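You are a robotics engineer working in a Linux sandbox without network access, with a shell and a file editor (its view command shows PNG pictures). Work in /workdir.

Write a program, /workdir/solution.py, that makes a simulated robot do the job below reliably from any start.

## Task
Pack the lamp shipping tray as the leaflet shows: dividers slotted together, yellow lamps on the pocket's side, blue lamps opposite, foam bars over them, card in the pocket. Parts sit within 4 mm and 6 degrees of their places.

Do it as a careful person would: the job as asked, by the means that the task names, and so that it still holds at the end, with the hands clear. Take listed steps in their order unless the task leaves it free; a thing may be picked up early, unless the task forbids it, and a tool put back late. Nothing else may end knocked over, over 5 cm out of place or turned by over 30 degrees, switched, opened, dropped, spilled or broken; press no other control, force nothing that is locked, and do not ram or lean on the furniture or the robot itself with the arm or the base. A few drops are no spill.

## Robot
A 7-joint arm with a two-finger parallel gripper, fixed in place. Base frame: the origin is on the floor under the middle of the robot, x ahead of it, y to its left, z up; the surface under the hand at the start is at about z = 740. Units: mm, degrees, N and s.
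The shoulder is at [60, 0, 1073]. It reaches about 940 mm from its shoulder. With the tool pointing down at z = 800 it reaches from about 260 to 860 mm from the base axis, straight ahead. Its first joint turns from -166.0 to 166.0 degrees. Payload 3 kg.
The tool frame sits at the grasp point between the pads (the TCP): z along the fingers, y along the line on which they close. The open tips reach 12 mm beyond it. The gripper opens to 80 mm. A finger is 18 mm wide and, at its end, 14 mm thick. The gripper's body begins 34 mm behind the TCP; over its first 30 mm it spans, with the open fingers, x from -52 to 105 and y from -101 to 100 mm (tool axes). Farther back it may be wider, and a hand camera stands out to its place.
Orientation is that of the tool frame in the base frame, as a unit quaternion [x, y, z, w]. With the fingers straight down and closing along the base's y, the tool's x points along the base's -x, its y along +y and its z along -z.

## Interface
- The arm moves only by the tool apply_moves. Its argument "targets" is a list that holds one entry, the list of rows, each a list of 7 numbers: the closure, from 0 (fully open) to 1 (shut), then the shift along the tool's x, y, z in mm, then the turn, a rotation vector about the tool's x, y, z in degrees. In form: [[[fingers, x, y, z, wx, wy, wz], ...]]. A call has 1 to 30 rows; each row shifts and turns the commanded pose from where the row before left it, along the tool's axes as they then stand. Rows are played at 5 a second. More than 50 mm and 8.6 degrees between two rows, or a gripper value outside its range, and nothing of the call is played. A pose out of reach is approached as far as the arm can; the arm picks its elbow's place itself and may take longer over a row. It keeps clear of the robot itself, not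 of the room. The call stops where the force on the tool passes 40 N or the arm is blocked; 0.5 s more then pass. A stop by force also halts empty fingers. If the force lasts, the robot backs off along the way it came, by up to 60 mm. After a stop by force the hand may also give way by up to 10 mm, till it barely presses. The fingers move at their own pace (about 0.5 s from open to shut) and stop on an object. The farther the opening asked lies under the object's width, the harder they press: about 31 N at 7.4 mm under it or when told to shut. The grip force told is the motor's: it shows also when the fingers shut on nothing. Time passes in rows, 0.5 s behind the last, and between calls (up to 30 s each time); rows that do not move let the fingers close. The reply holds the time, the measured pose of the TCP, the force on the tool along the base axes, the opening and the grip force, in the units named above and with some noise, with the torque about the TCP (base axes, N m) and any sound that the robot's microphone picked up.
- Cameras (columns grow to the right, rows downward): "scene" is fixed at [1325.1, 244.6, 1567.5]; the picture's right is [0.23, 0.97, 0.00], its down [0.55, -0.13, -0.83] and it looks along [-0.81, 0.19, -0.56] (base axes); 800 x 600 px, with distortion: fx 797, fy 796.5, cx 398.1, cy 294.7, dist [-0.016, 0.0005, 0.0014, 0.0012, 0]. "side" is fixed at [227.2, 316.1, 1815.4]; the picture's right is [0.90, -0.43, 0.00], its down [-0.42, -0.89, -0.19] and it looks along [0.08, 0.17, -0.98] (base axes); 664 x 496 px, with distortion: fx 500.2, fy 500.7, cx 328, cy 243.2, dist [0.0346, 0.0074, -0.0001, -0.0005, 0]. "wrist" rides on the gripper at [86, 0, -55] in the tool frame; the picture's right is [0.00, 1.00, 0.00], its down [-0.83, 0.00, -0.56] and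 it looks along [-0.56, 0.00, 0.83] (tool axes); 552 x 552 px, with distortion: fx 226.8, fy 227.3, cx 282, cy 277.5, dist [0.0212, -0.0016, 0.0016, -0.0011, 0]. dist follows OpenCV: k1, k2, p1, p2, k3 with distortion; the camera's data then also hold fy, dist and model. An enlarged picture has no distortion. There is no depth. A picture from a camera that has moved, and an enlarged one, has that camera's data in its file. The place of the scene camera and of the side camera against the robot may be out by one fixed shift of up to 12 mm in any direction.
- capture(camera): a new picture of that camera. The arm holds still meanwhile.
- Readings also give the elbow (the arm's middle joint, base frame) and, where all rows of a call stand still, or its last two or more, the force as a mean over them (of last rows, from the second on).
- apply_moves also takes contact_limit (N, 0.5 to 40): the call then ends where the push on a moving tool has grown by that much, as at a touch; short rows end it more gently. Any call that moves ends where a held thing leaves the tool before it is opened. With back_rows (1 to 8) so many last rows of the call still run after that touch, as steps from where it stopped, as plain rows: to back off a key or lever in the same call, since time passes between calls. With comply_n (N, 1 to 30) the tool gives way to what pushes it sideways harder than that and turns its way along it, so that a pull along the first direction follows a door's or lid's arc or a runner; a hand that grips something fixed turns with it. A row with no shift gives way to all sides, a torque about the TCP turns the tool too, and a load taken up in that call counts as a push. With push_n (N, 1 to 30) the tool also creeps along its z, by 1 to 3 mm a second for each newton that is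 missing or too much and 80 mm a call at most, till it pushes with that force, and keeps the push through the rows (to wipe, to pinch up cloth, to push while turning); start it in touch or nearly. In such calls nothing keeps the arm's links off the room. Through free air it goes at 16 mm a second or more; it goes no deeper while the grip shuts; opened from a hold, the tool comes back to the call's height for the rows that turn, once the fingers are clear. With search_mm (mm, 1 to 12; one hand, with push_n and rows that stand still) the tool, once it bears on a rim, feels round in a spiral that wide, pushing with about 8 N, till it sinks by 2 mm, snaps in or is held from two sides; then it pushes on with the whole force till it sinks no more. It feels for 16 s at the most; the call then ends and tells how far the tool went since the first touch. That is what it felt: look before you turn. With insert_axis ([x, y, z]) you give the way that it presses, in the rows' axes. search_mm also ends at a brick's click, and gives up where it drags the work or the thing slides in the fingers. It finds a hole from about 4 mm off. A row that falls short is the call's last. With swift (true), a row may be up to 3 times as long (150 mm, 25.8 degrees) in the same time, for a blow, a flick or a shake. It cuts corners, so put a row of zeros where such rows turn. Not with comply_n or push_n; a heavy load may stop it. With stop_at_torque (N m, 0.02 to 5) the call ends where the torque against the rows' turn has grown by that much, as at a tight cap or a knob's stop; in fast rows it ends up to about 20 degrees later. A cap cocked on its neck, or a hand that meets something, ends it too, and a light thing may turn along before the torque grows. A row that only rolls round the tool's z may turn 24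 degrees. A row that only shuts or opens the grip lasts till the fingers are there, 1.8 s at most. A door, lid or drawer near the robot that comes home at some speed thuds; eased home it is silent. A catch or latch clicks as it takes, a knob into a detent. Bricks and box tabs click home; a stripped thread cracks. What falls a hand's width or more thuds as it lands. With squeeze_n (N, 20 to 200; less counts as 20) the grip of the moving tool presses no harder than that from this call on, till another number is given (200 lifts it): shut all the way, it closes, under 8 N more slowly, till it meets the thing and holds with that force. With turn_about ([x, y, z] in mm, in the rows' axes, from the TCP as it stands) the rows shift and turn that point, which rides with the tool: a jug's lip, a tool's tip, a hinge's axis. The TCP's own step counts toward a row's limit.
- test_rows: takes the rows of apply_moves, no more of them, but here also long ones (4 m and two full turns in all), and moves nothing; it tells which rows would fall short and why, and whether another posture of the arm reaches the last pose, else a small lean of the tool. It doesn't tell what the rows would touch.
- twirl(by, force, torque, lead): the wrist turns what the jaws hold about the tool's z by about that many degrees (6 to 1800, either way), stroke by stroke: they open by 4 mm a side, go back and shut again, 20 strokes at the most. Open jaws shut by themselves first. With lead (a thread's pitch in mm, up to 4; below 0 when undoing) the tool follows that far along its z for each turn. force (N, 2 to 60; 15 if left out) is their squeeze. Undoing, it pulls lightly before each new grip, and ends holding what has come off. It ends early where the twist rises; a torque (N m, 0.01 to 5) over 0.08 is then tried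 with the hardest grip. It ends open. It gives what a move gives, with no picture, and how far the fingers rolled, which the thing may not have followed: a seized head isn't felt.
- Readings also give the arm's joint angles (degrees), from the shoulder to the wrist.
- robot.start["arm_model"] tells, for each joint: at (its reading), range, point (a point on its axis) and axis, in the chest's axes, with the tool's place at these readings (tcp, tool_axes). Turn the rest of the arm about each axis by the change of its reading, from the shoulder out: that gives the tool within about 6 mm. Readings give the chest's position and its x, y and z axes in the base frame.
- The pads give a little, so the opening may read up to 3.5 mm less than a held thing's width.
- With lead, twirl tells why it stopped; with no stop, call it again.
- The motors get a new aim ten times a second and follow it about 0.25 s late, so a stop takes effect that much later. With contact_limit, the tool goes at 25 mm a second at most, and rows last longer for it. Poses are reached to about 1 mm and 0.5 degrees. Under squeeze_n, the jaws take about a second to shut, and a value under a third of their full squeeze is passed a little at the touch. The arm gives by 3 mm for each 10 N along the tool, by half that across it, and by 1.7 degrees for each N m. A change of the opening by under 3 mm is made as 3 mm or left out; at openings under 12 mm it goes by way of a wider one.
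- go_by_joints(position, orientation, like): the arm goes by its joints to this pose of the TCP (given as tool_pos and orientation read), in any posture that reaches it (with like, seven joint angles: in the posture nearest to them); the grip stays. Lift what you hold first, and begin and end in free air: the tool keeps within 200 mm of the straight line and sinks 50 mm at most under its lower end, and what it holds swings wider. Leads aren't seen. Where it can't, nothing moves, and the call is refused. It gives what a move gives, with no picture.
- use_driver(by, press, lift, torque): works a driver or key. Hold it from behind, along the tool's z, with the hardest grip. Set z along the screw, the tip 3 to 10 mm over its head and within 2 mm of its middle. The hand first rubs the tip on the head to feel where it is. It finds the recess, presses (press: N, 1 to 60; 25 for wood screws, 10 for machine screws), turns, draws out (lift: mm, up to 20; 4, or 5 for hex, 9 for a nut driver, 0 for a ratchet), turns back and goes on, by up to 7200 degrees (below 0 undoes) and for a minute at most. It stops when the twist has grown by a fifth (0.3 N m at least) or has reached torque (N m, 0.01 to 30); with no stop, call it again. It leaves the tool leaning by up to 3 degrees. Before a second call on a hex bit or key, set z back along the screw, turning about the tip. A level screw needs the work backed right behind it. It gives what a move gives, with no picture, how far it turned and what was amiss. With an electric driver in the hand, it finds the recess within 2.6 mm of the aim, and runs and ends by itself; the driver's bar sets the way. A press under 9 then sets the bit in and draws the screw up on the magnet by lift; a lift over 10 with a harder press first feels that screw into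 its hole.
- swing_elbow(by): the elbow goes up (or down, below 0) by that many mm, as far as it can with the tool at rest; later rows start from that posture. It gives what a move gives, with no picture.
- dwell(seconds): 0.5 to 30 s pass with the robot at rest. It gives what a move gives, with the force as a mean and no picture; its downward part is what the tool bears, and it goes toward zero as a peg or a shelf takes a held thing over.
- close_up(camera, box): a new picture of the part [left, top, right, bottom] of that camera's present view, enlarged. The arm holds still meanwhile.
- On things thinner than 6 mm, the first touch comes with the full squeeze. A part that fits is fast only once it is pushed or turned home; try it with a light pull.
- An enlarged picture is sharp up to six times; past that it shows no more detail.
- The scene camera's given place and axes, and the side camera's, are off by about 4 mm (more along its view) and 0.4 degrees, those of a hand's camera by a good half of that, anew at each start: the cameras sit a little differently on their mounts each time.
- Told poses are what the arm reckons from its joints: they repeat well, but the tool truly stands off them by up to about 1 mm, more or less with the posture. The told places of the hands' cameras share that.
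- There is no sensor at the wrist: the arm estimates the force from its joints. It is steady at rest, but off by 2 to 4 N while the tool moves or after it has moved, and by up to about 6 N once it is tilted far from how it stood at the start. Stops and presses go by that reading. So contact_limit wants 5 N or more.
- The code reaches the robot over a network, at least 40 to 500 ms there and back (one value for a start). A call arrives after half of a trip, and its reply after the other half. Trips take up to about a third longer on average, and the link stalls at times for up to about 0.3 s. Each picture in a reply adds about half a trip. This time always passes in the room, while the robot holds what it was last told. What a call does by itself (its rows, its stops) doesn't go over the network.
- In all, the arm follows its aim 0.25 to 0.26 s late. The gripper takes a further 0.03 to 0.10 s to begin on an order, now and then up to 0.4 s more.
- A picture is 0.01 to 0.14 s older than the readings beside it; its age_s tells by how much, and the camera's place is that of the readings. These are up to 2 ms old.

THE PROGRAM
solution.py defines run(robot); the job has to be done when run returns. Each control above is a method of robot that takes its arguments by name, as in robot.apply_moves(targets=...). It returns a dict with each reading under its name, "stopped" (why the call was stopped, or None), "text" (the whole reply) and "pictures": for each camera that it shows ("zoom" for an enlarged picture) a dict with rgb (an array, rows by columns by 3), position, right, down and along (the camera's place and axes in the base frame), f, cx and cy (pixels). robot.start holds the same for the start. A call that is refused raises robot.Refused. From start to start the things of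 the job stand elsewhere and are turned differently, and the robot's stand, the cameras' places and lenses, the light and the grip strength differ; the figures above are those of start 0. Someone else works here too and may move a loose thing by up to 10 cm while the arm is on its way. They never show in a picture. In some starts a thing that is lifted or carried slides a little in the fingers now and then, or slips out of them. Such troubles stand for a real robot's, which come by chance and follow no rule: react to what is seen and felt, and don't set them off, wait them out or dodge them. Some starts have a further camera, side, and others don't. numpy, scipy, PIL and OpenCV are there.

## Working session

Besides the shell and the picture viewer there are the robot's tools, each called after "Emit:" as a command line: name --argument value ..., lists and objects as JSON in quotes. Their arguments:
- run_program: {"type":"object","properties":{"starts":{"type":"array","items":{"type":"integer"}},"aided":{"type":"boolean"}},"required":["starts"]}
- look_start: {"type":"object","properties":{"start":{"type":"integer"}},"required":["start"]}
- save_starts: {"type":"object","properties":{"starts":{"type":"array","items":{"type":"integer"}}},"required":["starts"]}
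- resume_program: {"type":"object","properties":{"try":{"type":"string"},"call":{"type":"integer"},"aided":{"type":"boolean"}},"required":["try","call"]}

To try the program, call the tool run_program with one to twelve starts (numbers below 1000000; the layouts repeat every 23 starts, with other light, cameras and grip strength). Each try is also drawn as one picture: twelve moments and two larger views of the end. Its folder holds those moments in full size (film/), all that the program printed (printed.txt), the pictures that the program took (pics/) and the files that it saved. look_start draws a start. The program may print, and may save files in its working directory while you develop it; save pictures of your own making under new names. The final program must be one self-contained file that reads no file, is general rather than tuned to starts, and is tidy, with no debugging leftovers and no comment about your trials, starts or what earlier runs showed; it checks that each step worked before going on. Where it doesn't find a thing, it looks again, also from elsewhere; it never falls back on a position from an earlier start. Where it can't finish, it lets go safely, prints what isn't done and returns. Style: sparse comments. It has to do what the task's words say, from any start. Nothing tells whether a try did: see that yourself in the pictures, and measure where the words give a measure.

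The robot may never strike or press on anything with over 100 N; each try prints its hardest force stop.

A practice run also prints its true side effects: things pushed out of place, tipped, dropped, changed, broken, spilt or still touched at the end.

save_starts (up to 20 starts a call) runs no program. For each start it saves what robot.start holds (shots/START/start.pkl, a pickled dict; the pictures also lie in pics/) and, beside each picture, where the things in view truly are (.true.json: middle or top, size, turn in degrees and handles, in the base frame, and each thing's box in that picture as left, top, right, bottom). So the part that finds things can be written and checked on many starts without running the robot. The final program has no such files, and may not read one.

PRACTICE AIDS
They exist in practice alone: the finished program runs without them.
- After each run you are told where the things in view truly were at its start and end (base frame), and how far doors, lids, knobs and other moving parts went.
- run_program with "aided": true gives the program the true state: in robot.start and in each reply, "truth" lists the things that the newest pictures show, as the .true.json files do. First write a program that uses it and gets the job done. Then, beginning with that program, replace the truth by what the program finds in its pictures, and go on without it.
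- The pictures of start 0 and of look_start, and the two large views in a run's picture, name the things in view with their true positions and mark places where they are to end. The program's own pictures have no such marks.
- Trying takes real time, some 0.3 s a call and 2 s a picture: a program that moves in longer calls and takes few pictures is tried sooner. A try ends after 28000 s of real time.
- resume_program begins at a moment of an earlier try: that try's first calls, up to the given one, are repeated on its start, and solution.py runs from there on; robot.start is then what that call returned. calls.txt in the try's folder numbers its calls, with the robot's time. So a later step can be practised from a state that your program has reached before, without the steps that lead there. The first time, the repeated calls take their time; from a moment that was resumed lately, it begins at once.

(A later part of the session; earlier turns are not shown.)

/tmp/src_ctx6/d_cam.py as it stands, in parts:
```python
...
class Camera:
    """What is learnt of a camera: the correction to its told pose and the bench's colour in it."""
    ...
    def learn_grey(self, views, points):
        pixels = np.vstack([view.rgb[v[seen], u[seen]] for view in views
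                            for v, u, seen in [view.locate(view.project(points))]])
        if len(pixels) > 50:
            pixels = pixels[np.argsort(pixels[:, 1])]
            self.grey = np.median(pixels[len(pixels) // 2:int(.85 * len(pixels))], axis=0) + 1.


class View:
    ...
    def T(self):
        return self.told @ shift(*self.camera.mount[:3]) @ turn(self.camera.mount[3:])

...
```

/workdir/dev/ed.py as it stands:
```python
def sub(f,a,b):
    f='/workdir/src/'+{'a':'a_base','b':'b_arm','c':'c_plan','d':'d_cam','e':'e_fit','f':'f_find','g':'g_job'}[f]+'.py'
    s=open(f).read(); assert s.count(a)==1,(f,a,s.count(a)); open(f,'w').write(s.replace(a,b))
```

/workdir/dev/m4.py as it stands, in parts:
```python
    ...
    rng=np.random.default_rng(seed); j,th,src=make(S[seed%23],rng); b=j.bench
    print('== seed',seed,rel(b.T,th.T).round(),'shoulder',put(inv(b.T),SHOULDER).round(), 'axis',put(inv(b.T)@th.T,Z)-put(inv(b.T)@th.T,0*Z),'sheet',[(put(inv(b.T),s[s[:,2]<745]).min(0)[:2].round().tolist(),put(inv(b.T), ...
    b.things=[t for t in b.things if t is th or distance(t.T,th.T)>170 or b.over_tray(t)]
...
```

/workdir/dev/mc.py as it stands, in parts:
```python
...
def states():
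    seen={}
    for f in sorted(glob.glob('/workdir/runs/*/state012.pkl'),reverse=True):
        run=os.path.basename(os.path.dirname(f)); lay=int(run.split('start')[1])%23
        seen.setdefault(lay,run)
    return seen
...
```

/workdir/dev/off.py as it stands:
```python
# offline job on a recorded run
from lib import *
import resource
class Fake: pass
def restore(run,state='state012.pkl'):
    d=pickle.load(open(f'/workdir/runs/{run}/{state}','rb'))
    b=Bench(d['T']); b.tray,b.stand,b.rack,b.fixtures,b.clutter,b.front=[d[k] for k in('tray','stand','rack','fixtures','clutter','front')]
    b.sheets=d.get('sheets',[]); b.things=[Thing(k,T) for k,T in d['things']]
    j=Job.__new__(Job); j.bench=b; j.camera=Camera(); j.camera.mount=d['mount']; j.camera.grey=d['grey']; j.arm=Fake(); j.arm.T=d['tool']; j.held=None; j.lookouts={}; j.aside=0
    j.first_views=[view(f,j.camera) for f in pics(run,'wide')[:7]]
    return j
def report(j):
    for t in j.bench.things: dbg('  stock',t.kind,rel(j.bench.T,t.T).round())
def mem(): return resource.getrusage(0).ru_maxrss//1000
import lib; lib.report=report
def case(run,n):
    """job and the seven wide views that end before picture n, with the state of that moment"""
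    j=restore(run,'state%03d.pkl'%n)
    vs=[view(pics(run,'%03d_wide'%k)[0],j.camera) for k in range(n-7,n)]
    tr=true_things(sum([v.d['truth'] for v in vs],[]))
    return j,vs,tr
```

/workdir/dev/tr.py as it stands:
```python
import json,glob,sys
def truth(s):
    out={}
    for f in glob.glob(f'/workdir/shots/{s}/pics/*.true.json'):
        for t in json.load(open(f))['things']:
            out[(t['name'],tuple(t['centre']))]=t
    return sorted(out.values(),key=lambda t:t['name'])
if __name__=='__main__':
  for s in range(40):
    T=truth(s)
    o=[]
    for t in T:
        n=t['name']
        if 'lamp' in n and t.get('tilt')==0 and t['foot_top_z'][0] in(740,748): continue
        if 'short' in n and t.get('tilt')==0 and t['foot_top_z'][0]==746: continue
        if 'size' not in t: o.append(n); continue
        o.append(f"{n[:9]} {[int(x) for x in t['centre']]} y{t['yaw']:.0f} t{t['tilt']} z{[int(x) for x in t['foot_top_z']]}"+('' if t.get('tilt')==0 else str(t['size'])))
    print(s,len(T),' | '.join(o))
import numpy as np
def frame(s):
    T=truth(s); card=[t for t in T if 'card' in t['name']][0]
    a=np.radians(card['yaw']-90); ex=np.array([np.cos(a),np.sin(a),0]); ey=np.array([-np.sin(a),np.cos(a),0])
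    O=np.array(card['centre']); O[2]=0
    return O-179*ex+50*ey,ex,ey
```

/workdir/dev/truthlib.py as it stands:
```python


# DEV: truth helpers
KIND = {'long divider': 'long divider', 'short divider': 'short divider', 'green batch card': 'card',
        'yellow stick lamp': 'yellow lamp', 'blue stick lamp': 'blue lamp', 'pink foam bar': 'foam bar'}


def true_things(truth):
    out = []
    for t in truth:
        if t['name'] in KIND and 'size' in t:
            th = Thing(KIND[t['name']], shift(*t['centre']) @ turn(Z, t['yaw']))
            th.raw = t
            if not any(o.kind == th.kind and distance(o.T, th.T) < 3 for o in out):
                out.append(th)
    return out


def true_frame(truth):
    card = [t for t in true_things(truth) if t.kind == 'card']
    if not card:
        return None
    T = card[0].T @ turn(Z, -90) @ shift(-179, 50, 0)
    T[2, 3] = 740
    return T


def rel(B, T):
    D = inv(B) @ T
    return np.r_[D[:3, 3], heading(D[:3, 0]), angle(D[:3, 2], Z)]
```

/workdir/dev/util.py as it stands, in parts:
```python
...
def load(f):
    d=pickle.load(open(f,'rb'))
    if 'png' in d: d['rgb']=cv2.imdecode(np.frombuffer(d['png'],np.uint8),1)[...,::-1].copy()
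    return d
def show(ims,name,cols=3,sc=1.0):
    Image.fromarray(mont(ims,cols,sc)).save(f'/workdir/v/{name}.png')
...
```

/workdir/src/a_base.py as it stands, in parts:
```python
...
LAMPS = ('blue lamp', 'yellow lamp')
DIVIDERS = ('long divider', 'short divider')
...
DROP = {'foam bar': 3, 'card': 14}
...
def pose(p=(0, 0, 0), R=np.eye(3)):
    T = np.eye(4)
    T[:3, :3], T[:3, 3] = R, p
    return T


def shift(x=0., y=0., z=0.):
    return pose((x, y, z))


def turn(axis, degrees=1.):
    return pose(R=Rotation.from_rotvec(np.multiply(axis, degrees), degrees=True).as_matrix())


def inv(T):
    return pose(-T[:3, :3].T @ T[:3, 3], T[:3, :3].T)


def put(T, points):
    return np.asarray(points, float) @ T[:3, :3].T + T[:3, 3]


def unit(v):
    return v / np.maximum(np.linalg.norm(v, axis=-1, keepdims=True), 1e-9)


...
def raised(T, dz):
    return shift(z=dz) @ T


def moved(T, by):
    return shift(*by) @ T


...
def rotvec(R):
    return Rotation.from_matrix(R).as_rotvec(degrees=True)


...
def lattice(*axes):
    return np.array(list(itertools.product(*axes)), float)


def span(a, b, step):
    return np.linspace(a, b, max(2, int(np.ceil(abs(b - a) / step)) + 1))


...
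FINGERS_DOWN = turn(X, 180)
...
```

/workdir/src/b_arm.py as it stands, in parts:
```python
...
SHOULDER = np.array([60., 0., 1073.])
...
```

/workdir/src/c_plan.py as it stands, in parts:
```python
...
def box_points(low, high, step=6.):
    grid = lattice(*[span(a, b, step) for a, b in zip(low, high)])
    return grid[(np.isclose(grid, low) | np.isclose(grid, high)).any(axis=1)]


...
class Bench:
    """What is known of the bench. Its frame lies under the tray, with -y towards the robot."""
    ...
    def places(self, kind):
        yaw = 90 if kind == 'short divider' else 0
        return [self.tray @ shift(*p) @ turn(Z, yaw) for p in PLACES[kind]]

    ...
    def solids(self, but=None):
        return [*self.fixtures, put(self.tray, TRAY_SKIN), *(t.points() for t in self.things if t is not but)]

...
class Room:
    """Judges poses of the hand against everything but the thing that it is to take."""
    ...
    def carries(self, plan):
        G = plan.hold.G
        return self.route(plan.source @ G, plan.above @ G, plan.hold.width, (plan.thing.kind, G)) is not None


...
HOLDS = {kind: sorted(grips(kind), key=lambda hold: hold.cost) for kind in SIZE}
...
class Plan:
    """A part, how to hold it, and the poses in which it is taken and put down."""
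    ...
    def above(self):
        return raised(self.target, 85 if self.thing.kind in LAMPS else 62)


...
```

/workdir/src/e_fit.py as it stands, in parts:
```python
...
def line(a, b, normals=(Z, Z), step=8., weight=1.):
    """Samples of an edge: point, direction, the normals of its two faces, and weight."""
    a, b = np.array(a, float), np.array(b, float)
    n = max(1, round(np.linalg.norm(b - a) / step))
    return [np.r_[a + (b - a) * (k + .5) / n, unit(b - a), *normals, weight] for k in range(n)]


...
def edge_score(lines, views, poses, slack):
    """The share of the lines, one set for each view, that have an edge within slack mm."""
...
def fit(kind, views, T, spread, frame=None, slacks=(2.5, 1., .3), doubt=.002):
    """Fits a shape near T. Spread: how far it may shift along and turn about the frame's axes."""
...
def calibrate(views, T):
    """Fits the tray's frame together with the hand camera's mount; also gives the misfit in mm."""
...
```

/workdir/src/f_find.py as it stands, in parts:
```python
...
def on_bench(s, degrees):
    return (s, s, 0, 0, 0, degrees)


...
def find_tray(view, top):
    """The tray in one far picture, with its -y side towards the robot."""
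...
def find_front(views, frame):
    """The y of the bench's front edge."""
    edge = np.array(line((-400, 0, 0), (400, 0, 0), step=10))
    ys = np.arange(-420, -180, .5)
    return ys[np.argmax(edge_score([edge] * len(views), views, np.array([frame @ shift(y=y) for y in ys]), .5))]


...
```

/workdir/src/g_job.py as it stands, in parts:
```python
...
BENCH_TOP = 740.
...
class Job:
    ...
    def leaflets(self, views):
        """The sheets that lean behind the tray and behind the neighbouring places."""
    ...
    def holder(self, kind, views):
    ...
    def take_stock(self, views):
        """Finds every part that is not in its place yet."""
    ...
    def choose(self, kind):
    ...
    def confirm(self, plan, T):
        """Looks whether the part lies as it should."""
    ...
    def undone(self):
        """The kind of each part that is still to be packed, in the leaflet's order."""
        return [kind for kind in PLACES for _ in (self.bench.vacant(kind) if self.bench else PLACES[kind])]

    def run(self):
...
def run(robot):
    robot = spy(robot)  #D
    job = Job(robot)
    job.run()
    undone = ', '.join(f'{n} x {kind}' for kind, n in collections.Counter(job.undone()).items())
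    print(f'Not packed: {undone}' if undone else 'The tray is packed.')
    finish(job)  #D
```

```bash
cd /workdir && grep -v '^      ' runs/038_start104/printed.txt | cut -c1-220 | grep -v '^ *$' | sed -n '1,32p;/foam bar packs\|foam bar STAGE/,$p'
```

```text
leaflet [ -7. 194.   0.  -4.   0.] e0.61 c0.73
leaflet [-698.  201.    0.   -0.    0.] e0.72 c0.81
leaflet [750. 173.   0.   1.   0.] e0.76 c0.72
calibrated 5 [0.3 0.9 0.  0.1 0. ] [ 1.8 -1.1  0.3 -0.1  0.1 -0. ] 0.2834789980848862
stand [245. -50.   0.  -0.   0.] e0.48 c0.49
rack [-235.  -50.    0.   -0.    0.] e0.61 c0.25
  stock long divider [351. -13.  25.  97.   0.] err[0.9 1.6 0. ] tilt 0/0
  stock short divider [278. -50.  31.  90.   0.] err[0.6 1.4 0. ] tilt 0/0
  stock short divider [245. -50.  31.  90.   0.] err[0.1 1.2 0. ] tilt 0/0
  stock short divider [212. -50.  31.  90.   0.] err[1.  1.2 0. ] tilt 0/0
  stock blue lamp [-251. -269.   57.   45.    0.] err[0.1 1.  0. ] tilt 0/0
  stock blue lamp [-268.  -19.   65.   45.    0.] err[0.2 0.3 0. ] tilt 0/0
  stock blue lamp [-347. -137.   57.   45.    0.] err[0.1 0.9 0. ] tilt 0/0
  stock blue lamp [-344.   33.   57.   45.    0.] err[-0.  -0.4  0. ] tilt 0/0
  stock yellow lamp [-183. -212.   57.   45.    0.] err[-0.   0.7  0. ] tilt 0/0
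  stock yellow lamp [-300.  154.   57.   45.    0.] err[-0.7  1.   0. ] tilt 0/0
  stock yellow lamp [-340.   93.   57.   45.    0.] err[-0.5 -0.3  0. ] tilt 0/0
  stock yellow lamp [-367.  -77.   57.   45.    0.] err[-0.1 -0.   0. ] tilt 0/0
  stock foam bar [   0. -131.    9.   -0.    0.] err[0.4 1.4 0. ] tilt 0/0
  stock foam bar [  20. -215.    9.  176.    0.] err[0.6 1.  0. ] tilt 0/0
  stock card [180. -50.  44.  90.   0.] err[0.9 1.3 0.5] tilt 0/0
  missing {} front -274.5 [call 43 p12 t55 real 58 cpu 43 355MB]
long divider packs cost 24 G [ 0.  0. 22.] [-0.  0.  0.] from [351. -13.  25. -83.   0.] to [ 0.  0. 59.  0.  0.] [call 43 p12 t55 real 58 cpu 43 355MB]
   look e0.50 c0.37 shift [-0.5  0.5  0. ] err[0.4 1.  0. ] tilt 0/0
   look e0.47 c0.38 shift [-0.  -0.1  0. ] err[0.5 1.  0. ] tilt 0/0
   gripped 3.8 22.6 off [-0.8  0.3 -0.5]  [ 21.  36.   2. 113.  -2.  32. -28.]
   in hand err[-0.6  0.3 -0.3] tilt 0/0
   down (0, 0) aim -3 height -0.1 [ 0.1 -3.7  7.5] 3.8
   seated e0.56 c0.38 [ 1.5  1.   0.  -0.1  0. ]
   rests e0.56 c0.38 [ 1.5  1.   0.  -0.1  0. ] err[0.9 0.9 0. ] tilt 0/0 true err[-0.5 -0.   0. ] tilt 0/0
short divider packs cost 44 G [19.  0. 22.] [-0.  0.  0.] from [278. -50.  31. -90.   0.] to [-54.   0.  59. -90.   0.] [call 65 p15 t119 real 77 cpu 44 355MB]
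   look e0.48 c0.38 shift [-0.5  0.2  0. ] err[0.5 1.  0. ] tilt 0/0
foam bar packs cost 54 G [0. 0. 6.] [-0.  0.  0.] from [  20. -215.    9.   -4.    0.] to [-0. 33. 96.  0.  0.] [call 299 p56 t495 real 236 cpu 79 355MB]
   look e0.63 c0.75 shift [ 0.1 -0.3  0. ] err[0.5 1.3 0. ] tilt 0/0
   look e0.62 c0.69 shift [0.3 0.1 0. ] err[0.2 1.3 0. ] tilt 0/0
   gripped 31.6 10.8 off [ 0.6 -0.5  0. ]  [ 58.  20.   1. 157.  -6.   3. -65.]
   in hand err[-0.4  0.2  0.2] tilt 0/0
   down (0, 0) aim -1 height 30.7 [0.3 1.4 2.6] 31.6
   seated e0.67 c0.67 [-0.6 -0.2  0.   0.   0. ]
   rests e0.67 c0.67 [-0.6 -0.2  0.   0.   0. ] err[0.2 0.3 0. ] tilt 0/0 true err[0.8 0.5 0. ] tilt 0/0
foam bar STAGE cost 148 G [-54.   0.   6.] [-0. -0. 90.] from [   0. -131.    9.  180.    0.] to [ -80. -220.    9.    0.    0.] [call 321 p59 t526 real 250 cpu 83 355MB]
   look e0.67 c0.81 shift [-0.2 -0.   0. ] err[0.2 1.3 0. ] tilt 0/0
   look e0.61 c0.63 shift [ 0.1 -0.   0. ] err[0.2 1.3 0. ] tilt 0/0
   gripped 16.5 16.0 off [-0.   0.2  0.4]  [ 58.  26.  -3. 143.   6.  11.   4.]
   in hand err[-0.3 -0.4  0.3] tilt 0/0
   rests e0.70 c0.81 [-0.2  1.9  0.   0.   0. ] err[-0.5  0.7  0. ] tilt 0/0 true err[-0.3 -1.1  0. ] tilt 0/0
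foam bar packs cost 58 G [0. 0. 6.] [-0.  0.  0.] from [ -80. -218.    9.    0.    0.] to [ -0. -33.  96.   0.   0.] [call 342 p62 t567 real 265 cpu 85 355MB]
   look e0.76 c0.75 shift [ 0.6 -0.1  0. ] err[0.1 0.6 0. ] tilt 0/0
   look e0.66 c0.69 shift [ 0.1 -0.1  0. ] err[0.2 0.5 0. ] tilt 0/0
   gripped 31.6 10.4 off [ 1.1  0.5 -0.8]  [ 71.  22.   2. 151.  -4.   7. -58.]
   in hand err[-0.1  0.   0. ] tilt 0/0
   down (0, 0) aim -1 height 32.0 [-0.9  0.2  0.2] 42.7
   seated e0.61 c0.66 [ 0.6 -0.5  0.   0.2  0. ]
   rests e0.61 c0.66 [ 0.6 -0.5  0.   0.2  0. ] err[0.1 0.4 0. ] tilt 0/0 true err[-0.5  0.9  0. ] tilt 0/0
card packs cost 67 G [19.   0.  34.5] [-0. 12.  0.] from [180. -50.  44. -90.   0.] to [-55. -78.  76.   0.   0.] [call 364 p65 t599 real 279 cpu 87 355MB]
   look e0.54 c0.19 shift [0.3 0.2 0. ] err[0.7 1.6 0.5] tilt 0/0
   look e0.74 c0.38 shift [-0.6  0.3  0. ] err[0.5 1.  0.5] tilt 0/0
   gripped 1.6 22.7 off [-0.3  0.2 -0.8]  [ 48.  20.  -6. 141.  22.   8. -24.]
   in hand err[-1.   0.1  0.5] tilt 0/0
   down (0, 0) aim 1 height 0.6 [-1.3 -2.5  1.5] 1.6
   seated e0.58 c0.38 [ 0.2 -0.1  0.   0.3  0. ]
   rests e0.58 c0.38 [ 0.2 -0.1  0.   0.3  0. ] err[-0.   0.6  0.5] tilt 0/0 true err[-0.3  0.7  0.5] tilt 0/0
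The tray is packed.
END [call 389 p68 t634 real 290 cpu 88 355MB]
```

```bash
cd /workdir && cat dev/mc.py; cat dev/lib.py; ls runs/038_start104 | grep state; cat dev/lay2.py | head -30
```

```text
# Monte Carlo of fallen lamps
from off import *
import glob,os
def states():
    seen={}
    for f in sorted(glob.glob('/workdir/runs/*/state012.pkl'),reverse=True):
        run=os.path.basename(os.path.dirname(f)); lay=int(run.split('start')[1])%23
        seen.setdefault(lay,run)
    return seen
def simulate(j,th,log):
    b=j.bench
    for step in range(8):
        others=[t for t in b.loose(th.kind) if t is not th]
        try:
            real=b.loose
            keep=[th]
            # only this lamp is asked for
            p=choose_one(j,th)
        except Trouble as e:
            return False
        log.append(('F' if p.final else 'S' if p.hold.slides else 'C' if p.thing is not th else 'R')+'%.0f'%p.cost)
        if p.final: return True
        p.thing.T=p.target
    return False
def choose_one(j,th):
    b=j.bench; cls=b.loose; first=[True]
    def loose(kind):
        if kind==th.kind and len(first)<3: first.append(1); return [th]
        return cls(kind)
    b.loose=loose
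    try: return j.choose(th.kind)
    finally: del b.loose
def make(run,rng):
    j=restore(run); b=j.bench
    for kind in DIVIDERS:
        for t,P in zip([t for t in b.things if t.kind==kind],b.places(kind)): t.T=P
    order=[]
    for kind in LAMPS:
        ts=sorted([t for t in b.things if t.kind==kind],key=lambda t:distance(t.T,shift(*SHOULDER))); order+=list(zip(ts,b.places(kind)))
    k=rng.integers(len(order))
    for t,P in order[:k]: t.T=P
    th=order[k][0]; src=put(inv(b.T),th.T[:3,3]); obst=b.obstacles(th); obst=obst[obst[:,2]>b.top+6]
    for _ in range(300):
        a=rng.uniform(0,360); p=src[:2]+50*put(turn(Z,a),X)[:2]+rng.normal(0,25,2)-unit(src[:2])*rng.uniform(0,50)
        onrack=all(abs(put(inv(b.rack),put(b.T,(*p,0)))[:2])<np.array(RACK_HALF)-5)
        T=b.T@shift(*p,50.5 if onrack else 16)@turn(Z,a)@turn(Y,90)
        if p[1]>b.front+20 and gap(obst,T,own_box(th.kind)[None]*.95)>0 and not all(abs(p)<np.add(TRAY_OUTER,10)) and not (p[1]>150 and abs(p[0]-20)<200):
            th.T=T; return j,th,src
    return None
if __name__=='__main__':
    S=states(); part=int(sys.argv[1]); seeds=eval(sys.argv[2])
    for seed in seeds[part::2]:
        rng=np.random.default_rng(seed); lay=seed%23; m=make(S[lay],rng)
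        if not m: continue
        j,th,src=m; at=rel(j.bench.T,th.T).round(); hd=heading(put(inv(j.bench.T)@th.T,Z)-put(inv(j.bench.T)@th.T,0*Z)); log=[]; t=time.time(); d=np.linalg.norm((th.T[:3,3]-SHOULDER)[:2])
        ok=simulate(j,th,log)
        print(seed,'OK' if ok else 'FAIL',at[:3],'head %.0f'%hd,'dist %.0f'%d,' '.join(log),'%.0fs'%(time.time()-t),flush=True)
import sys,glob,pickle,time,os
sys.path.insert(0,'/workdir/dev')
for f in sorted(glob.glob('/workdir/src/*.py'))+['/workdir/dev/truthlib.py']:
    exec(compile(open(f).read(),f,'exec'))
from util import load,show
from tr import truth,frame
np.set_printoptions(suppress=True,linewidth=200,precision=2)
def toolof(d): return pose(d['tool_pos'],Rotation.from_quat(d['orientation']).as_matrix())
def view(f,cam):
    d=load(f); v=View(d,cam,toolof(d),d['grip']) if d['rgb'].shape[1]==552 else View(d,cam); v.d=d; v.name=f; return v
def pics(run,pat): return sorted(glob.glob(f'/workdir/runs/{run}/p*{pat}*.pkl'))
def trueT(s):
    O,ex,ey=frame(s); return pose([O[0],O[1],740],np.array([ex,ey,Z]).T)
def rough_cam(run):
    cam=Camera(); s=int(run.split('start')[1]); B=trueT(s)
    if os.path.exists(f'/workdir/runs/{run}/cal.npy'): cam.mount[:]=np.load(f'/workdir/runs/{run}/cal.npy')[4:10]
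    cam.learn_grey([view(f,cam) for f in pics(run,'wide')[:6]],put(B,lattice(span(-400,400,10),span(-260,140,10),[0]))); return cam
def calT(run): c=np.load(f'/workdir/runs/{run}/cal.npy'); return shift(c[0],c[1],c[2]-70)@turn(Z,c[3])
PAL=np.array([(150,90,30),(255,230,0),(255,90,170),(0,80,255),(0,200,0),(155,155,155),(90,110,110),(0,0,0)],float)
def paint(v): return (np.clip(v.colours@PAL,0,255)*np.where(v.open,1,.3)[...,None]).astype(np.uint8)
def edgeim(v,s=1):
    e=v.edges(s); m=np.clip(np.linalg.norm(e,axis=2),0,1); h=(np.arctan2(e[...,1],e[...,0])%(2*np.pi))/(2*np.pi)*179
    return cv2.cvtColor(np.stack([h,np.full_like(h,200),m*255],-1).astype(np.uint8),cv2.COLOR_HSV2RGB)
def overlay(v,items,sc=1.):
    im=cv2.resize(np.clip(255*(v.rgb/255.)**.7,0,255).astype(np.uint8),None,fx=sc,fy=sc,interpolation=cv2.INTER_CUBIC)
    for kind,T in items:
        L=SHAPES[kind].lines_seen(put(inv(T),v.eye))
        if not len(L): continue
        a=v.project(put(T,L[:,:3]-.8*L[:,3:6])); b=v.project(put(T,L[:,:3]+.8*L[:,3:6]))
        for p,q in zip(a,b): cv2.line(im,tuple((((p+.5)*sc-.5)*16).astype(int)),tuple((((q+.5)*sc-.5)*16).astype(int)),(255,0,0) if 'lamp' not in kind else (255,0,255),1,cv2.LINE_AA,4)
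    return im
def tthings(v): return true_things(v.d['truth'])
def rel(B,T):
    D=inv(B)@T; return np.r_[D[:3,3],heading(D[:3,0]),angle(D[:3,2],Z)]
def dbg(*a):
    if os.environ.get('DBG'): print(*a)
state012.pkl
state_end.pkl


# DEV: lays lamps down and forces the rarer moves
_travel, _undone, _stock, _choose = Job.travel, Job.undone, Job.take_stock, Job.choose
D = dict(n=0, rng=None, last=None, force=None)
TRIES_PER_PART = 6


def travel(self, goal, load=None):
    if D['rng'] is None:
        D['rng'] = np.random.default_rng(int(self.robot.start['pictures']['scene']['rgb'].sum()))
    key = load and (load[0], len(self.bench.vacant(load[0])))
    if load and load[0] == 'blue lamp' and key != D['last']:
        D['last'] = key
        rng, b, G = D['rng'], self.bench, load[1]
        room = Room(b)
        for _ in range(3000):
            p, a = (rng.uniform(-480, 200), rng.uniform(-230, 130)), rng.uniform(0, 360)
            lying = b.T @ shift(*p, 16) @ turn(Z, a) @ turn(Y, 90)
            T = b.T @ shift(*p, 0) @ turn(Z, a) @ shift(-45, 0, 11) @ turn(Y, 35) @ shift(z=57) @ turn(Z, rng.choice([0, 180]))
            if (gap(room.points[room.points[:, 2] > 742], lying, own_box('blue lamp')[None], 60) > 45 and not b.over_tray(Thing('blue lamp', lying))
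                    and room.price(T @ G, 60) < 20 and room.route(self.arm.T, raised(T, 50) @ G, 32, load)):
                break
        _travel(self, raised(T, 50) @ G, load)
        self.arm.move(T @ G, 10)
        self.arm.grip(70)
        self.arm.move(self.arm.T @ shift(z=-70))
        self.held = None
        D['n'] += 1
        D['force'] = D['n']
```

```bash
cd /workdir/dev && cat > b1.py <<'E'
from mc import *
S=states()
for lay in sorted(S):
    j=restore(S[lay]); b=j.bench
    d=put(inv(b.T),SHOULDER)
    print(lay,S[lay],'shoulder',d[:2].round(),'front',b.front,[tuple(rel(b.T,t.T).round()[[0,1,3]].astype(int).tolist()) for t in b.things if t.kind=='foam bar'],'stand',rel(b.T,b.stand).round()[:2],'rack',rel(b.T,b.rack).round()[:2])
j=restore('038_start104'); b=j.bench
for kind in DIVIDERS+LAMPS:
    for t,P in zip([t for t in b.things if t.kind==kind],b.places(kind)): t.T=P
bars=sorted([t for t in b.things if t.kind=='foam bar'],key=lambda t:rel(b.T,t.T)[1])
bars[0].T=b.places('foam bar')[0]; th=bars[1]; T0=th.T
for dy in (-4,-2,-1,0,1,2,4,8):
    th.T=moved(T0,dy*b.T[:3,1]); t=time.time()
    try:
        p=j.choose('foam bar'); print(dy,p.thing.kind,'F' if p.final else 'S' if p.hold.slides else 'R',round(p.cost),p.hold.G[:3,3],rotvec((p.hold.G@FINGERS_DOWN)[:3,:3]).round(),rel(b.T,p.target).round(),round(time.time()-t))
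    except Trouble as e: print(dy,e)
E
python3 b1.py
```

```text
0 031_start69 shoulder [-259. -620.] front -275.0 [(-29, -228, 175), (20, -137, -1)] stand [245. -50.] rack [-235.  -50.]
1 031_start93 shoulder [  23. -578.] front -274.5 [(0, -131, 0), (-2, -209, 8)] stand [245. -50.] rack [-235.  -50.]
2 033_start71 shoulder [ 122. -578.] front -274.5 [(39, -138, 3), (-94, -216, -1)] stand [245. -50.] rack [-235.  -50.]
3 031_start72 shoulder [  80. -659.] front -275.0 [(-45, -182, 20), (224, -202, 177)] stand [246. -50.] rack [-235.  -50.]
4 033_start73 shoulder [ -28. -678.] front -275.0 [(33, -138, 176), (19, -219, 4)] stand [245. -50.] rack [-235.  -50.]
5 033_start74 shoulder [ 123. -578.] front -275.0 [(36, -149, -1), (-98, -215, -1)] stand [245. -50.] rack [-235.  -50.]
6 033_start75 shoulder [-260. -620.] front -275.0 [(-30, -129, 0), (10, -219, 1)] stand [246. -50.] rack [-235.  -50.]
7 034_start76 shoulder [  21. -727.] front -274.5 [(77, -225, 2), (34, -136, 176)] stand [245. -51.] rack [-235.  -50.]
8 034_start77 shoulder [ -77. -677.] front -275.0 [(-81, -223, 169), (198, -208, -1)] stand [245. -50.] rack [-235.  -50.]
9 034_start78 shoulder [ -28. -678.] front -274.5 [(10, -138, 0), (-12, -214, 4)] stand [245. -50.] rack [-235.  -50.]
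10 034_start79 shoulder [  22. -677.] front -274.5 [(32, -147, 1), (25, -229, 0)] stand [245. -50.] rack [-235.  -50.]
11 035_start80 shoulder [  30. -710.] front -274.5 [(6, -212, 171), (0, -131, 0)] stand [245. -50.] rack [-235.  -50.]
12 038_start104 shoulder [ 121. -579.] front -274.5 [(0, -131, 0), (20, -215, 176)] stand [245. -50.] rack [-235.  -50.]
13 031_start82 shoulder [  23. -577.] front -274.5 [(-28, -137, 5), (76, -231, 168)] stand [246. -50.] rack [-235.  -50.]
14 035_start83 shoulder [  30. -661.] front -274.5 [(17, -152, 3), (115, -227, -1)] stand [245. -50.] rack [-235.  -50.]
15 035_start84 shoulder [  22. -577.] front -274.5 [(-14, -155, 0), (-100, -235, 172)] stand [245. -50.] rack [-235.  -50.]
16 023_start62 shoulder [  23. -578.] front -274.5 [(0, -131, 0), (-9, -204, 6)] stand [245. -51.] rack [-235.  -50.]
17 024_start63 shoulder [  29. -661.] front -191.0 [(7, -212, 177), (25, -133, 177)] stand [246. -50.] rack [-235.  -50.]
18 024_start64 shoulder [  72. -677.] front -274.5 [(-7, -132, -1), (-11, -209, 7)] stand [245. -50.] rack [-235.  -50.]
19 028_start88 shoulder [  23. -677.] front -275.0 [(0, -131, 0), (6, -226, 177)] stand [245. -50.] rack [-235.  -50.]
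20 024_start66 shoulder [  73. -678.] front -274.0 [(65, -213, 11), (0, -130, 0)] stand [245. -50.] rack [-235.  -50.]
21 028_start67 shoulder [ -78. -677.] front -275.0 [(127, -230, 170), (0, -131, 0)] stand [245. -50.] rack [-235.  -50.]
22 028_start68 shoulder [-128. -628.] front -274.0 [(4, -219, 176), (-42, -133, 3)] stand [245. -50.] rack [-235.  -50.]
-4 foam bar R 124 [-54.   0.   9.] [ 28. -28.  87.] [ -80. -220.    9.  180.    0.] 1
-2 foam bar R 138 [-54.   0.   6.] [-0. -0. 90.] [ -80. -220.    9.    0.    0.] 1
-1 foam bar R 144 [-54.   0.   6.] [-0. -0. 90.] [ -80. -220.    9.    0.    0.] 1
0 foam bar R 152 [-54.   0.   6.] [-0. -0. 90.] [ -80. -220.    9.    0.    0.] 1
1 foam bar R 156 [-54.   0.   6.] [-9.  9. 90.] [ -80. -220.    9.    0.    0.] 1
2 foam bar R 155 [-54.   0.   6.] [-9.  9. 90.] [ -80. -220.    9.    0.    0.] 1
4 foam bar R 157 [-54.   0.   6.] [-9.  9. 90.] [ -80. -220.    9.    0.    0.] 1
8 foam bar R 173 [-54.   0.   6.] [-9.  9. 90.] [ -80. -220.    9.    0.    0.] 1
```

```bash
cd /workdir/dev && cat > replay.py <<'E'
# rebuilds the first map of a final-build run from its saved pictures
from off import *
import json
from PIL import Image
def picture(f):
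    d=json.load(open(f[:-4]+'.json')); d['rgb']=np.array(Image.open(f).convert('RGB')); return d
def rebuild(run):
    fs=sorted(glob.glob(f'/workdir/runs/{run}/pics/*.png'))
    start={f[-9:-4].strip('_'):picture(f) for f in fs if '/000_' in f}
    start={('side' if k=='side' else k):v for k,v in start.items()}
    rest=[f for f in fs if '/000_' not in f]
    cam=Camera(); full=View(start['wrist'],cam)
    s=int(run.split('start')[1])
    on_tool=pose((86,0,-55),np.transpose([[0,1,0],[-.828,0,-.561],[-.561,0,.828]]))
    def v(f,w=0):
        d=picture(f); t=View(d,cam).told@inv(on_tool); return View(d,cam,t,w)
    j=Job.__new__(Job); j.camera=cam; j.arm=Fake(); j.held=None; j.lookouts={}; j.aside=0; j.first_views=[]
    T=find_tray(View(start['scene'],Camera()),BENCH_TOP).T
    j.bench=bench=Bench(T); views=[v(f) for f in rest[:7]]; cal=[v(f) for f in rest[7:12] if 'zoom' in f]
    cam.learn_grey(views, put(bench.T, lattice(span(-400, 400, 10), span(-250, 130, 10), [0])))
    bench.T = bench.tray = fit('tray', views, bench.T, on_bench(10, 1.5), slacks=(8, 4, 1.5)).T
    bench.sheets=j.leaflets(views)
    T,mis=calibrate(views+cal,bench.T); bench.T=bench.tray=T
    bench.front=find_front(views,bench.T)
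    bench.stand, bench.rack = j.holder('stand', views), j.holder('rack', views)
    bench.fixtures = [put(bench.stand, box_points((-84.5, -70, 0), (84.5, 70, 6))),
                          put(bench.stand, box_points((-82, -26, 0), (82, 26, 30))),
                          put(bench.rack, box_points((-58, -118, 0), (58, 118, 34)))]
    j.take_stock(views); j.first_views=views; j.arm.T=views[-1].told@inv(on_tool)
    return j,views,mis
if __name__=='__main__':
    j,views,mis=rebuild(sys.argv[1]); b=j.bench
    print('front',b.front,'misfit',mis,'clutter',len(b.clutter))
    for t in b.things: print(t.kind,rel(b.T,t.T).round())
    edge = np.array(line((-400, 0, 0), (400, 0, 0), step=10)); ys = np.arange(-420, -180, .5)
    sc=edge_score([edge] * len(views), views, np.array([b.T @ shift(y=y) for y in ys]), .5)
    print([(ys[k],round(float(sc[k]),3)) for k in range(1,len(ys)-1) if sc[k]>sc[k-1] and sc[k]>sc[k+1] and sc[k]>.05])
    show([v.rgb for v in views],'wide',4,.7)
E
python3 replay.py 037_start104
```

```text
front -274.5 misfit 0.2916737227760053 clutter 8354
long divider [351. -13.  25.  97.   0.]
short divider [278. -50.  31.  90.   0.]
short divider [245. -51.  31.  90.   0.]
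short divider [212. -50.  31.  90.   0.]
blue lamp [-251. -269.   57.   45.    0.]
blue lamp [-268.  -19.   65.   45.    0.]
blue lamp [-348. -137.   57.   45.    0.]
blue lamp [-344.   34.   57.   45.    0.]
yellow lamp [-300.  154.   57.   45.    0.]
yellow lamp [-183. -212.   57.   45.    0.]
yellow lamp [-340.   93.   57.   45.    0.]
yellow lamp [-368.  -77.   57.   45.    0.]
foam bar [  -0. -131.    9.    0.    0.]
foam bar [  20. -215.    9.  176.    0.]
card [179. -50.  44.  90.   0.]
[(np.float64(-287.5), 0.065), (np.float64(-281.5), 0.059), (np.float64(-274.5), 0.27), (np.float64(-246.5), 0.066), (np.float64(-245.5), 0.066), (np.float64(-240.0), 0.121), (np.float64(-238.5), 0.121), (np.float64(-237.5), 0.12), (np.float64(-229.5), 0.064), (np.float64(-199.5), 0.106), (np.float64(-196.5), 0.122), (np.float64(-195.5), 0.124), (np.float64(-191.0), 0.153)]
```

```bash
cd /workdir/dev && cat > b2.py <<'E'
from replay import *
j,views,mis=rebuild('037_start104'); b=j.bench
pickle.dump(dict(T=b.T, tray=b.tray, stand=b.stand, rack=b.rack, fixtures=b.fixtures, sheets=b.sheets, clutter=b.clutter, front=b.front,
                     things=[(t.kind, t.T) for t in b.things], mount=j.camera.mount, grey=j.camera.grey, tool=j.arm.T), open('/workdir/runs/037_start104/state012.pkl', 'wb'))
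for kind in DIVIDERS+LAMPS:
    for t,P in zip([t for t in b.things if t.kind==kind],b.places(kind)): t.T=P
bars=sorted([t for t in b.things if t.kind=='foam bar'],key=lambda t:rel(b.T,t.T)[1])
bars[0].T=b.places('foam bar')[0]; th=bars[1]; T0=th.T
on_tool=pose((86,0,-55),np.transpose([[0,1,0],[-.828,0,-.561],[-.561,0,.828]]))
j.arm.T=View(picture('/workdir/runs/037_start104/pics/365_zoom.png'),j.camera).told@inv(on_tool)
print(rel(b.T,j.arm.T), rel(b.T,T0))
q=put(inv(b.T),b.clutter); q=q[(abs(q[:,0])<300)&(q[:,1]<-70)]; print(len(q),q.min(0) if len(q) else '',q.max(0) if len(q) else '')
for dy in (-2,0,2):
    th.T=moved(T0,dy*b.T[:3,1]); t=time.time()
    try:
        p=j.choose('foam bar'); print(dy,p.thing.kind,'F' if p.final else 'S' if p.hold.slides else 'R',round(p.cost),p.hold.G[:3,3],rotvec((p.hold.G@FINGERS_DOWN)[:3,:3]).round(),rel(b.T,p.target).round(),round(time.time()-t))
    except Trouble as e: print(dy,e)
im=np.full((600,1300,3),255,np.uint8)
def px(P): q=put(inv(b.T),P); return np.c_[q[:,0]+680,300-q[:,1]].astype(int),q[:,2]
for P,c in [(s,(0,0,200)) for s in b.solids()]+[(s,(0,160,0)) for s in b.sheets]+[(b.clutter,(220,0,0))]:
    uv,z=px(P)
    for u,v in uv: cv2.circle(im,(int(u),int(v)),1,c,-1)
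show([im],'map',1)
E
python3 b2.py
```

```text
[ -0.77  33.63 206.24  -0.24 180.  ] [  -0.2  -130.92    9.      0.06    0.  ]
23 [-246. -188.    4.] [ 270.  -134.     8.8]
-2 foam bar R 134 [-54.   0.   6.] [-0. -0. 90.] [ -80. -220.    9.    0.    0.] 1
0 foam bar R 147 [-54.   0.   6.] [-0. -0. 90.] [ -80. -220.    9.    0.    0.] 1
2 foam bar R 150 [-54.   0.   6.] [-9.  9. 90.] [ -80. -220.    9.    0.    0.] 1
```

View /workdir/v/map.png

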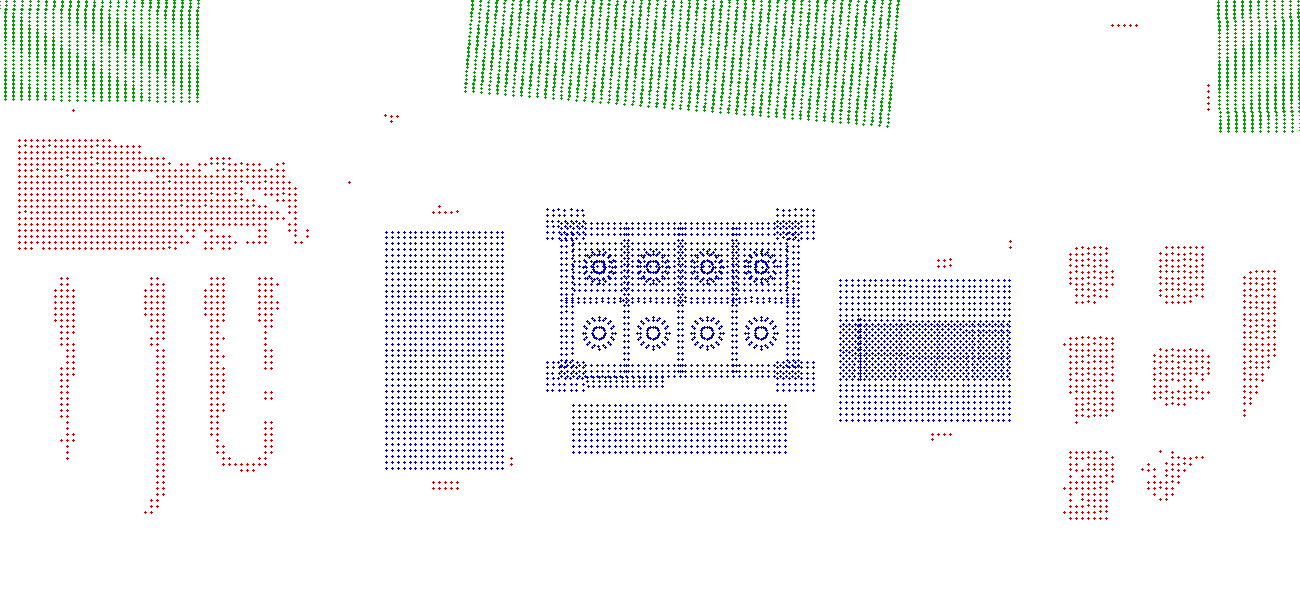

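```bash
cd /workdir/dev && cat > b3.py <<'E'
from replay import *
rng=np.random.default_rng(int(sys.argv[1]))
on_tool=pose((86,0,-55),np.transpose([[0,1,0],[-.828,0,-.561],[-.561,0,.828]]))
for n in range(25):
    j=restore('037_start104'); b=j.bench if 0 else None
E
cat > b3.py <<'E'
from replay import *
import off
off.pics=lambda *a:[]
rng=np.random.default_rng(int(sys.argv[1]))
on_tool=pose((86,0,-55),np.transpose([[0,1,0],[-.828,0,-.561],[-.561,0,.828]]))
for n in range(25):
    j=restore('037_start104'); b=j.bench
    b.T=b.tray=b.T@shift(*rng.normal(0,.7,2))@turn(Z,rng.normal(0,.15))
    for kind in DIVIDERS+LAMPS:
        for t,P in zip([t for t in b.things if t.kind==kind],b.places(kind)): t.T=P@shift(*rng.normal(0,1,2))
    bars=sorted([t for t in b.things if t.kind=='foam bar'],key=lambda t:rel(b.T,t.T)[1])
    bars[0].T=b.places('foam bar')[0]; th=bars[1]
    th.T=th.T@shift(*rng.normal(0,.7,2))@turn(Z,rng.normal(0,.3))
    j.arm.T=View(picture('/workdir/runs/037_start104/pics/365_zoom.png'),j.camera).told@inv(on_tool); t=time.time()
    try:
        p=j.choose('foam bar'); print(n,rel(b.T,th.T)[[0,1,3]],p.thing.kind,'F' if p.final else 'S' if p.hold.slides else 'R',round(p.cost),p.hold.G[:3,3],rotvec((p.hold.G@FINGERS_DOWN)[:3,:3]).round(),rel(b.T,p.target).round(),round(time.time()-t))
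    except Trouble as e: print(n,e)
E
python3 b3.py 1; grep -n -E '^(348|349|350) ' ../runs/037_start104/calls.txt; sed -n 300,335p ../runs/037_start104/calls.txt | tr '\n' ';'
```

```text
0 [  -0.85 -131.34    0.07] foam bar R 144 [-54.   0.   6.] [-0. -0. 90.] [ -80. -220.    9.    0.    0.] 1
1 [  -1.56 -131.01    0.02] foam bar R 147 [-54.   0.   6.] [-0. -0. 90.] [ -80. -220.    9.    0.    0.] 1
2 [   0.1  -130.8     0.35] foam bar R 150 [-54.   0.   6.] [-0. -0. 90.] [ -80. -220.    9.   -0.    0.] 1
3 [  -0.45 -131.82    0.27] foam bar R 142 [-54.   0.   6.] [-0. -0. 90.] [ -80. -220.    9.    0.    0.] 1
4 [  -0.13 -129.66    0.08] foam bar R 119 [-54.   0.   9.] [ 28. -28.  87.] [ -80. -220.    9.  180.    0.] 1
5 [  -1.24 -130.06    0.61] foam bar R 151 [-54.   0.   6.] [-9.  9. 90.] [ -80. -220.    9.   -0.    0.] 1
6 [   1.09 -131.7     0.11] foam bar R 142 [-54.   0.   6.] [-0. -0. 90.] [ -80. -220.    9.    0.    0.] 1
7 [   0.08 -130.95   -0.24] foam bar R 119 [-54.   0.   9.] [ 28. -28.  87.] [ -80. -220.    9.  180.    0.] 1
8 [  -0.37 -130.16   -0.25] foam bar R 119 [-54.   0.   9.] [ 28. -28.  87.] [ -80. -220.    9.  180.    0.] 1
9 [   1.55 -129.89    0.33] foam bar R 150 [-54.   0.   6.] [-9.  9. 90.] [ -80. -220.    9.    0.    0.] 1
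10 [   0.25 -131.17    0.41] foam bar R 148 [-54.   0.   6.] [-0. -0. 90.] [ -80. -220.    9.    0.    0.] 1
11 [  -1.9  -130.53   -0.16] foam bar R 119 [-54.   0.   9.] [ 28. -28.  87.] [ -80. -220.    9.  180.    0.] 1
12 [   0.38 -131.21   -0.06] foam bar R 143 [-54.   0.   6.] [-0. -0. 90.] [ -80. -220.    9.    0.    0.] 1
13 [  -1.14 -130.82    0.11] foam bar R 148 [-54.   0.   6.] [-0. -0. 90.] [ -80. -220.    9.   -0.    0.] 1
14 [   0.01 -130.34    0.73] foam bar R 151 [-54.   0.   6.] [-9.  9. 90.] [ -80. -220.    9.    0.    0.] 1
15 [  -0.65 -130.31   -0.15] foam bar R 151 [-54.   0.   6.] [-0. -0. 90.] [ -80. -220.    9.    0.    0.] 1
16 [   0.1  -130.86   -0.01] foam bar R 147 [-54.   0.   6.] [-0. -0. 90.] [ -80. -219.    9.    0.    0.] 1
17 [   1.46 -129.66    0.11] foam bar R 151 [-54.   0.   6.] [-9.  9. 90.] [ -80. -220.    9.    0.    0.] 1
18 [   1.38 -131.48   -0.36] foam bar R 118 [-54.   0.   9.] [ 28. -28.  87.] [ -80. -220.    9.  180.    0.] 1
19 [   0.17 -131.97   -0.52] foam bar R 118 [-54.   0.   9.] [ 28. -28.  87.] [ -80. -220.    9.  180.    0.] 1
20 [   1.67 -130.13   -0.29] foam bar R 151 [-54.   0.   6.] [-9.  9. 90.] [ -80. -220.    9.    0.    0.] 1
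21 [   0.35 -131.39   -0.31] foam bar R 118 [-54.   0.   9.] [ 28. -28.  87.] [ -80. -220.    9. -180.    0.] 1
22 [  -0.42 -128.84   -0.79] foam bar R 119 [-54.   0.   9.] [ 28. -28.  87.] [ -80. -220.    9.  180.    0.] 1
23 [   0.57 -131.64    0.15] foam bar R 142 [-54.   0.   6.] [-0. -0. 90.] [ -80. -220.    9.    0.    0.] 1
24 [  -0.63 -133.04    0.  ] foam bar R 132 [-54.   0.   6.] [-0. -0. 90.] [ -80. -220.    9.    0.    0.] 1
348:348 567.7 s close_up
349:349 575.8 s apply_moves
350:350 575.9 s capture
300 494.1 s apply_moves;301 495.3 s apply_moves;302 497.0 s apply_moves;303 498.0 s apply_moves;304 498.0 s close_up;305 501.8 s apply_moves;306 501.8 s capture;307 505.8 s apply_moves;308 506.5 s apply_moves;309 507.3 s apply_moves;310 508.1 s apply_moves;311 508.1 s capture;312 509.8 s apply_moves;313 510.5 s apply_moves;314 511.3 s apply_moves;315 513.6 s apply_moves;316 515.3 s apply_moves;317 516.5 s apply_moves;318 520.2 s apply_moves;319 521.0 s apply_moves;320 521.7 s apply_moves;321 522.5 s apply_moves;322 524.7 s apply_moves;323 525.7 s apply_moves;324 527.4 s apply_moves;325 528.4 s apply_moves;326 528.5 s close_up;327 536.0 s apply_moves;328 536.1 s capture;329 539.4 s apply_moves;330 540.2 s apply_moves;331 541.0 s apply_moves;332 541.7 s apply_moves;333 541.8 s close_up;334 542.7 s apply_moves;335 543.5 s apply_moves;
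```

```bash
cd /workdir/dev && cat > b4.py <<'E'
from replay import *
import off
off.pics=lambda *a:[]
on_tool=pose((86,0,-55),np.transpose([[0,1,0],[-.828,0,-.561],[-.561,0,.828]]))
def setup():
    j=restore('037_start104'); b=j.bench
    for kind in DIVIDERS+LAMPS:
        for t,P in zip([t for t in b.things if t.kind==kind],b.places(kind)): t.T=P
    bars=sorted([t for t in b.things if t.kind=='foam bar'],key=lambda t:rel(b.T,t.T)[1])
    return j,b,bars
j,b,bars=setup()
d=picture('/workdir/runs/037_start104/pics/365_zoom.png'); tool=View(d,j.camera).told@inv(on_tool); v=View(d,j.camera,tool,51)
j.camera.take=lambda *a:v; j.arm.T=tool
b.things.remove(bars[0])
for _ in range(3):
    j.confirm(Plan(0,bars[0],HOLDS['foam bar'][0],None,None,True),b.places('foam bar')[0]); print('bar 1 fitted at',rel(b.T,b.things.pop().T))
for dy in (0,-1,-1.4,-1.8,-2.5,-3.3):
    j,b,bars=setup(); j.arm.T=tool; bars[0].T=b.places('foam bar')[0]@shift(0,dy)
    try:
        p=j.choose('foam bar'); print(dy,p.thing.kind,'F' if p.final else 'S' if p.hold.slides else 'R',round(p.cost),rel(b.T,p.target).round())
    except Trouble as e: print(dy,e)
E
python3 b4.py
```

```text
Traceback (most recent call last):
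  File "/workdir/dev/b4.py", line 16, in <module>
    j.confirm(Plan(0,bars[0],HOLDS['foam bar'][0],None,None,True),b.places('foam bar')[0]); print('bar 1 fitted at',rel(b.T,b.things.pop().T))
    ~~~~~~~~~^^^^^^^^^^^^^^^^^^^^^^^^^^^^^^^^^^^^^^^^^^^^^^^^^^^^^^^^^^^^^^^^^^^^^^^^^^^^^
  File "/workdir/src/g_job.py", line 371, in confirm
    tag('post ' + kind)  #D
    ^^^
NameError: name 'tag' is not defined
```

```bash
cd /workdir/dev && cat >> lib.py <<'E'
def tag(*a): pass
def err(*a): return ''
def calls(): return ''
E
python3 b4.py
```

```text
bar 1 fitted at [-1.16 31.12 93.   -0.3   0.  ]
bar 1 fitted at [-1.15 31.13 93.   -0.3   0.  ]
bar 1 fitted at [-1.15 31.12 93.   -0.31  0.  ]
0 foam bar R 147 [ -80. -220.    9.    0.    0.]
-1 foam bar R 155 [ -80. -220.    9.    0.    0.]
-1.4 foam bar R 158 [ -80. -220.    9.    0.    0.]
-1.8 card R 38 [180.  40.  38.   0.   0.]
-2.5 card R 38 [180.  40.  38.   0.   0.]
-3.3 card R 38 [180.  40.  38.   0.   0.]
```

```bash
cd /workdir && cp -r src bak/src_ctx9a && python3 - <<'E'
import sys
sys.path.insert(0,'/workdir/dev')
from ed import sub
sub('a', """# Heights over a part's place: from where it is felt down, below which it has entered, where it is let go.""",
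 """# Heights over a part's place: from where it is felt down, below which it has entered, from where it may drop in.""")
sub('a', "DROP = {'foam bar': 3, 'card': 14}", "DROP = {'foam bar': 18, 'card': 18}")
sub('c', """    for lying in (False, True)[:1 + (thing.kind != 'foam bar')]:
""", """    for lying in {'foam bar': [False], 'card': [True]}.get(thing.kind, [False, True]):
""")
E
cd dev && cat > b5.py <<'E'
# every part's plan, with the placed parts off by up to their tolerance
from mc import *
import off
off.pics=lambda *a:[]
S=states(); part=int(sys.argv[1])
for seed in eval(sys.argv[2])[part::2]:
    rng=np.random.default_rng(seed); lay=seed%23
    j=restore(S[lay]); b=j.bench; b.front=-274.5; out=[]; t0=time.time()
    bias=unit(rng.normal(0,1,2))
    while und:=j.undone():
        kind=und[0]
        log=''
        for step in range(6):
            try: p=j.choose(kind)
            except Trouble as e: log+='FAIL'; p=None; break
            log+=('F' if p.final else 'S' if p.hold.slides else 'C' if p.thing.kind!=kind else 'R')+'%.0f'%p.cost
            j.arm.T=p.above@p.hold.G
            if p.final:
                seat=raised(p.target,-DROP.get(kind,0))
                if not Room(b,p.thing).carries(p): log+='NOWAY'
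                e=unit(rng.normal(0,1,2)+(bias if rng.random()<.5 else 0))*(3.3 if kind not in DIVIDERS else 2)
                p.thing.T=moved(seat,b.T[:3,:2]@e)@turn(Z,rng.uniform(-1.5,1.5)); break
            p.thing.T=p.target
        out.append(kind[0]+':'+log)
        if p is None or not p.final: out.append('STUCK'); break
    print(seed,' '.join(out),'%.0fs'%(time.time()-t0),flush=True)
E
(python3 b5.py 0 "range(46)" > /tmp/b5_0.txt 2>&1 &  python3 b5.py 1 "range(46)" > /tmp/b5_1.txt 2>&1; wait); sort -n /tmp/b5_?.txt
```

```text
Still running in the background as job /tmp/bash_jobs.1000/0ac8a829ec6a (pid 2703).
```

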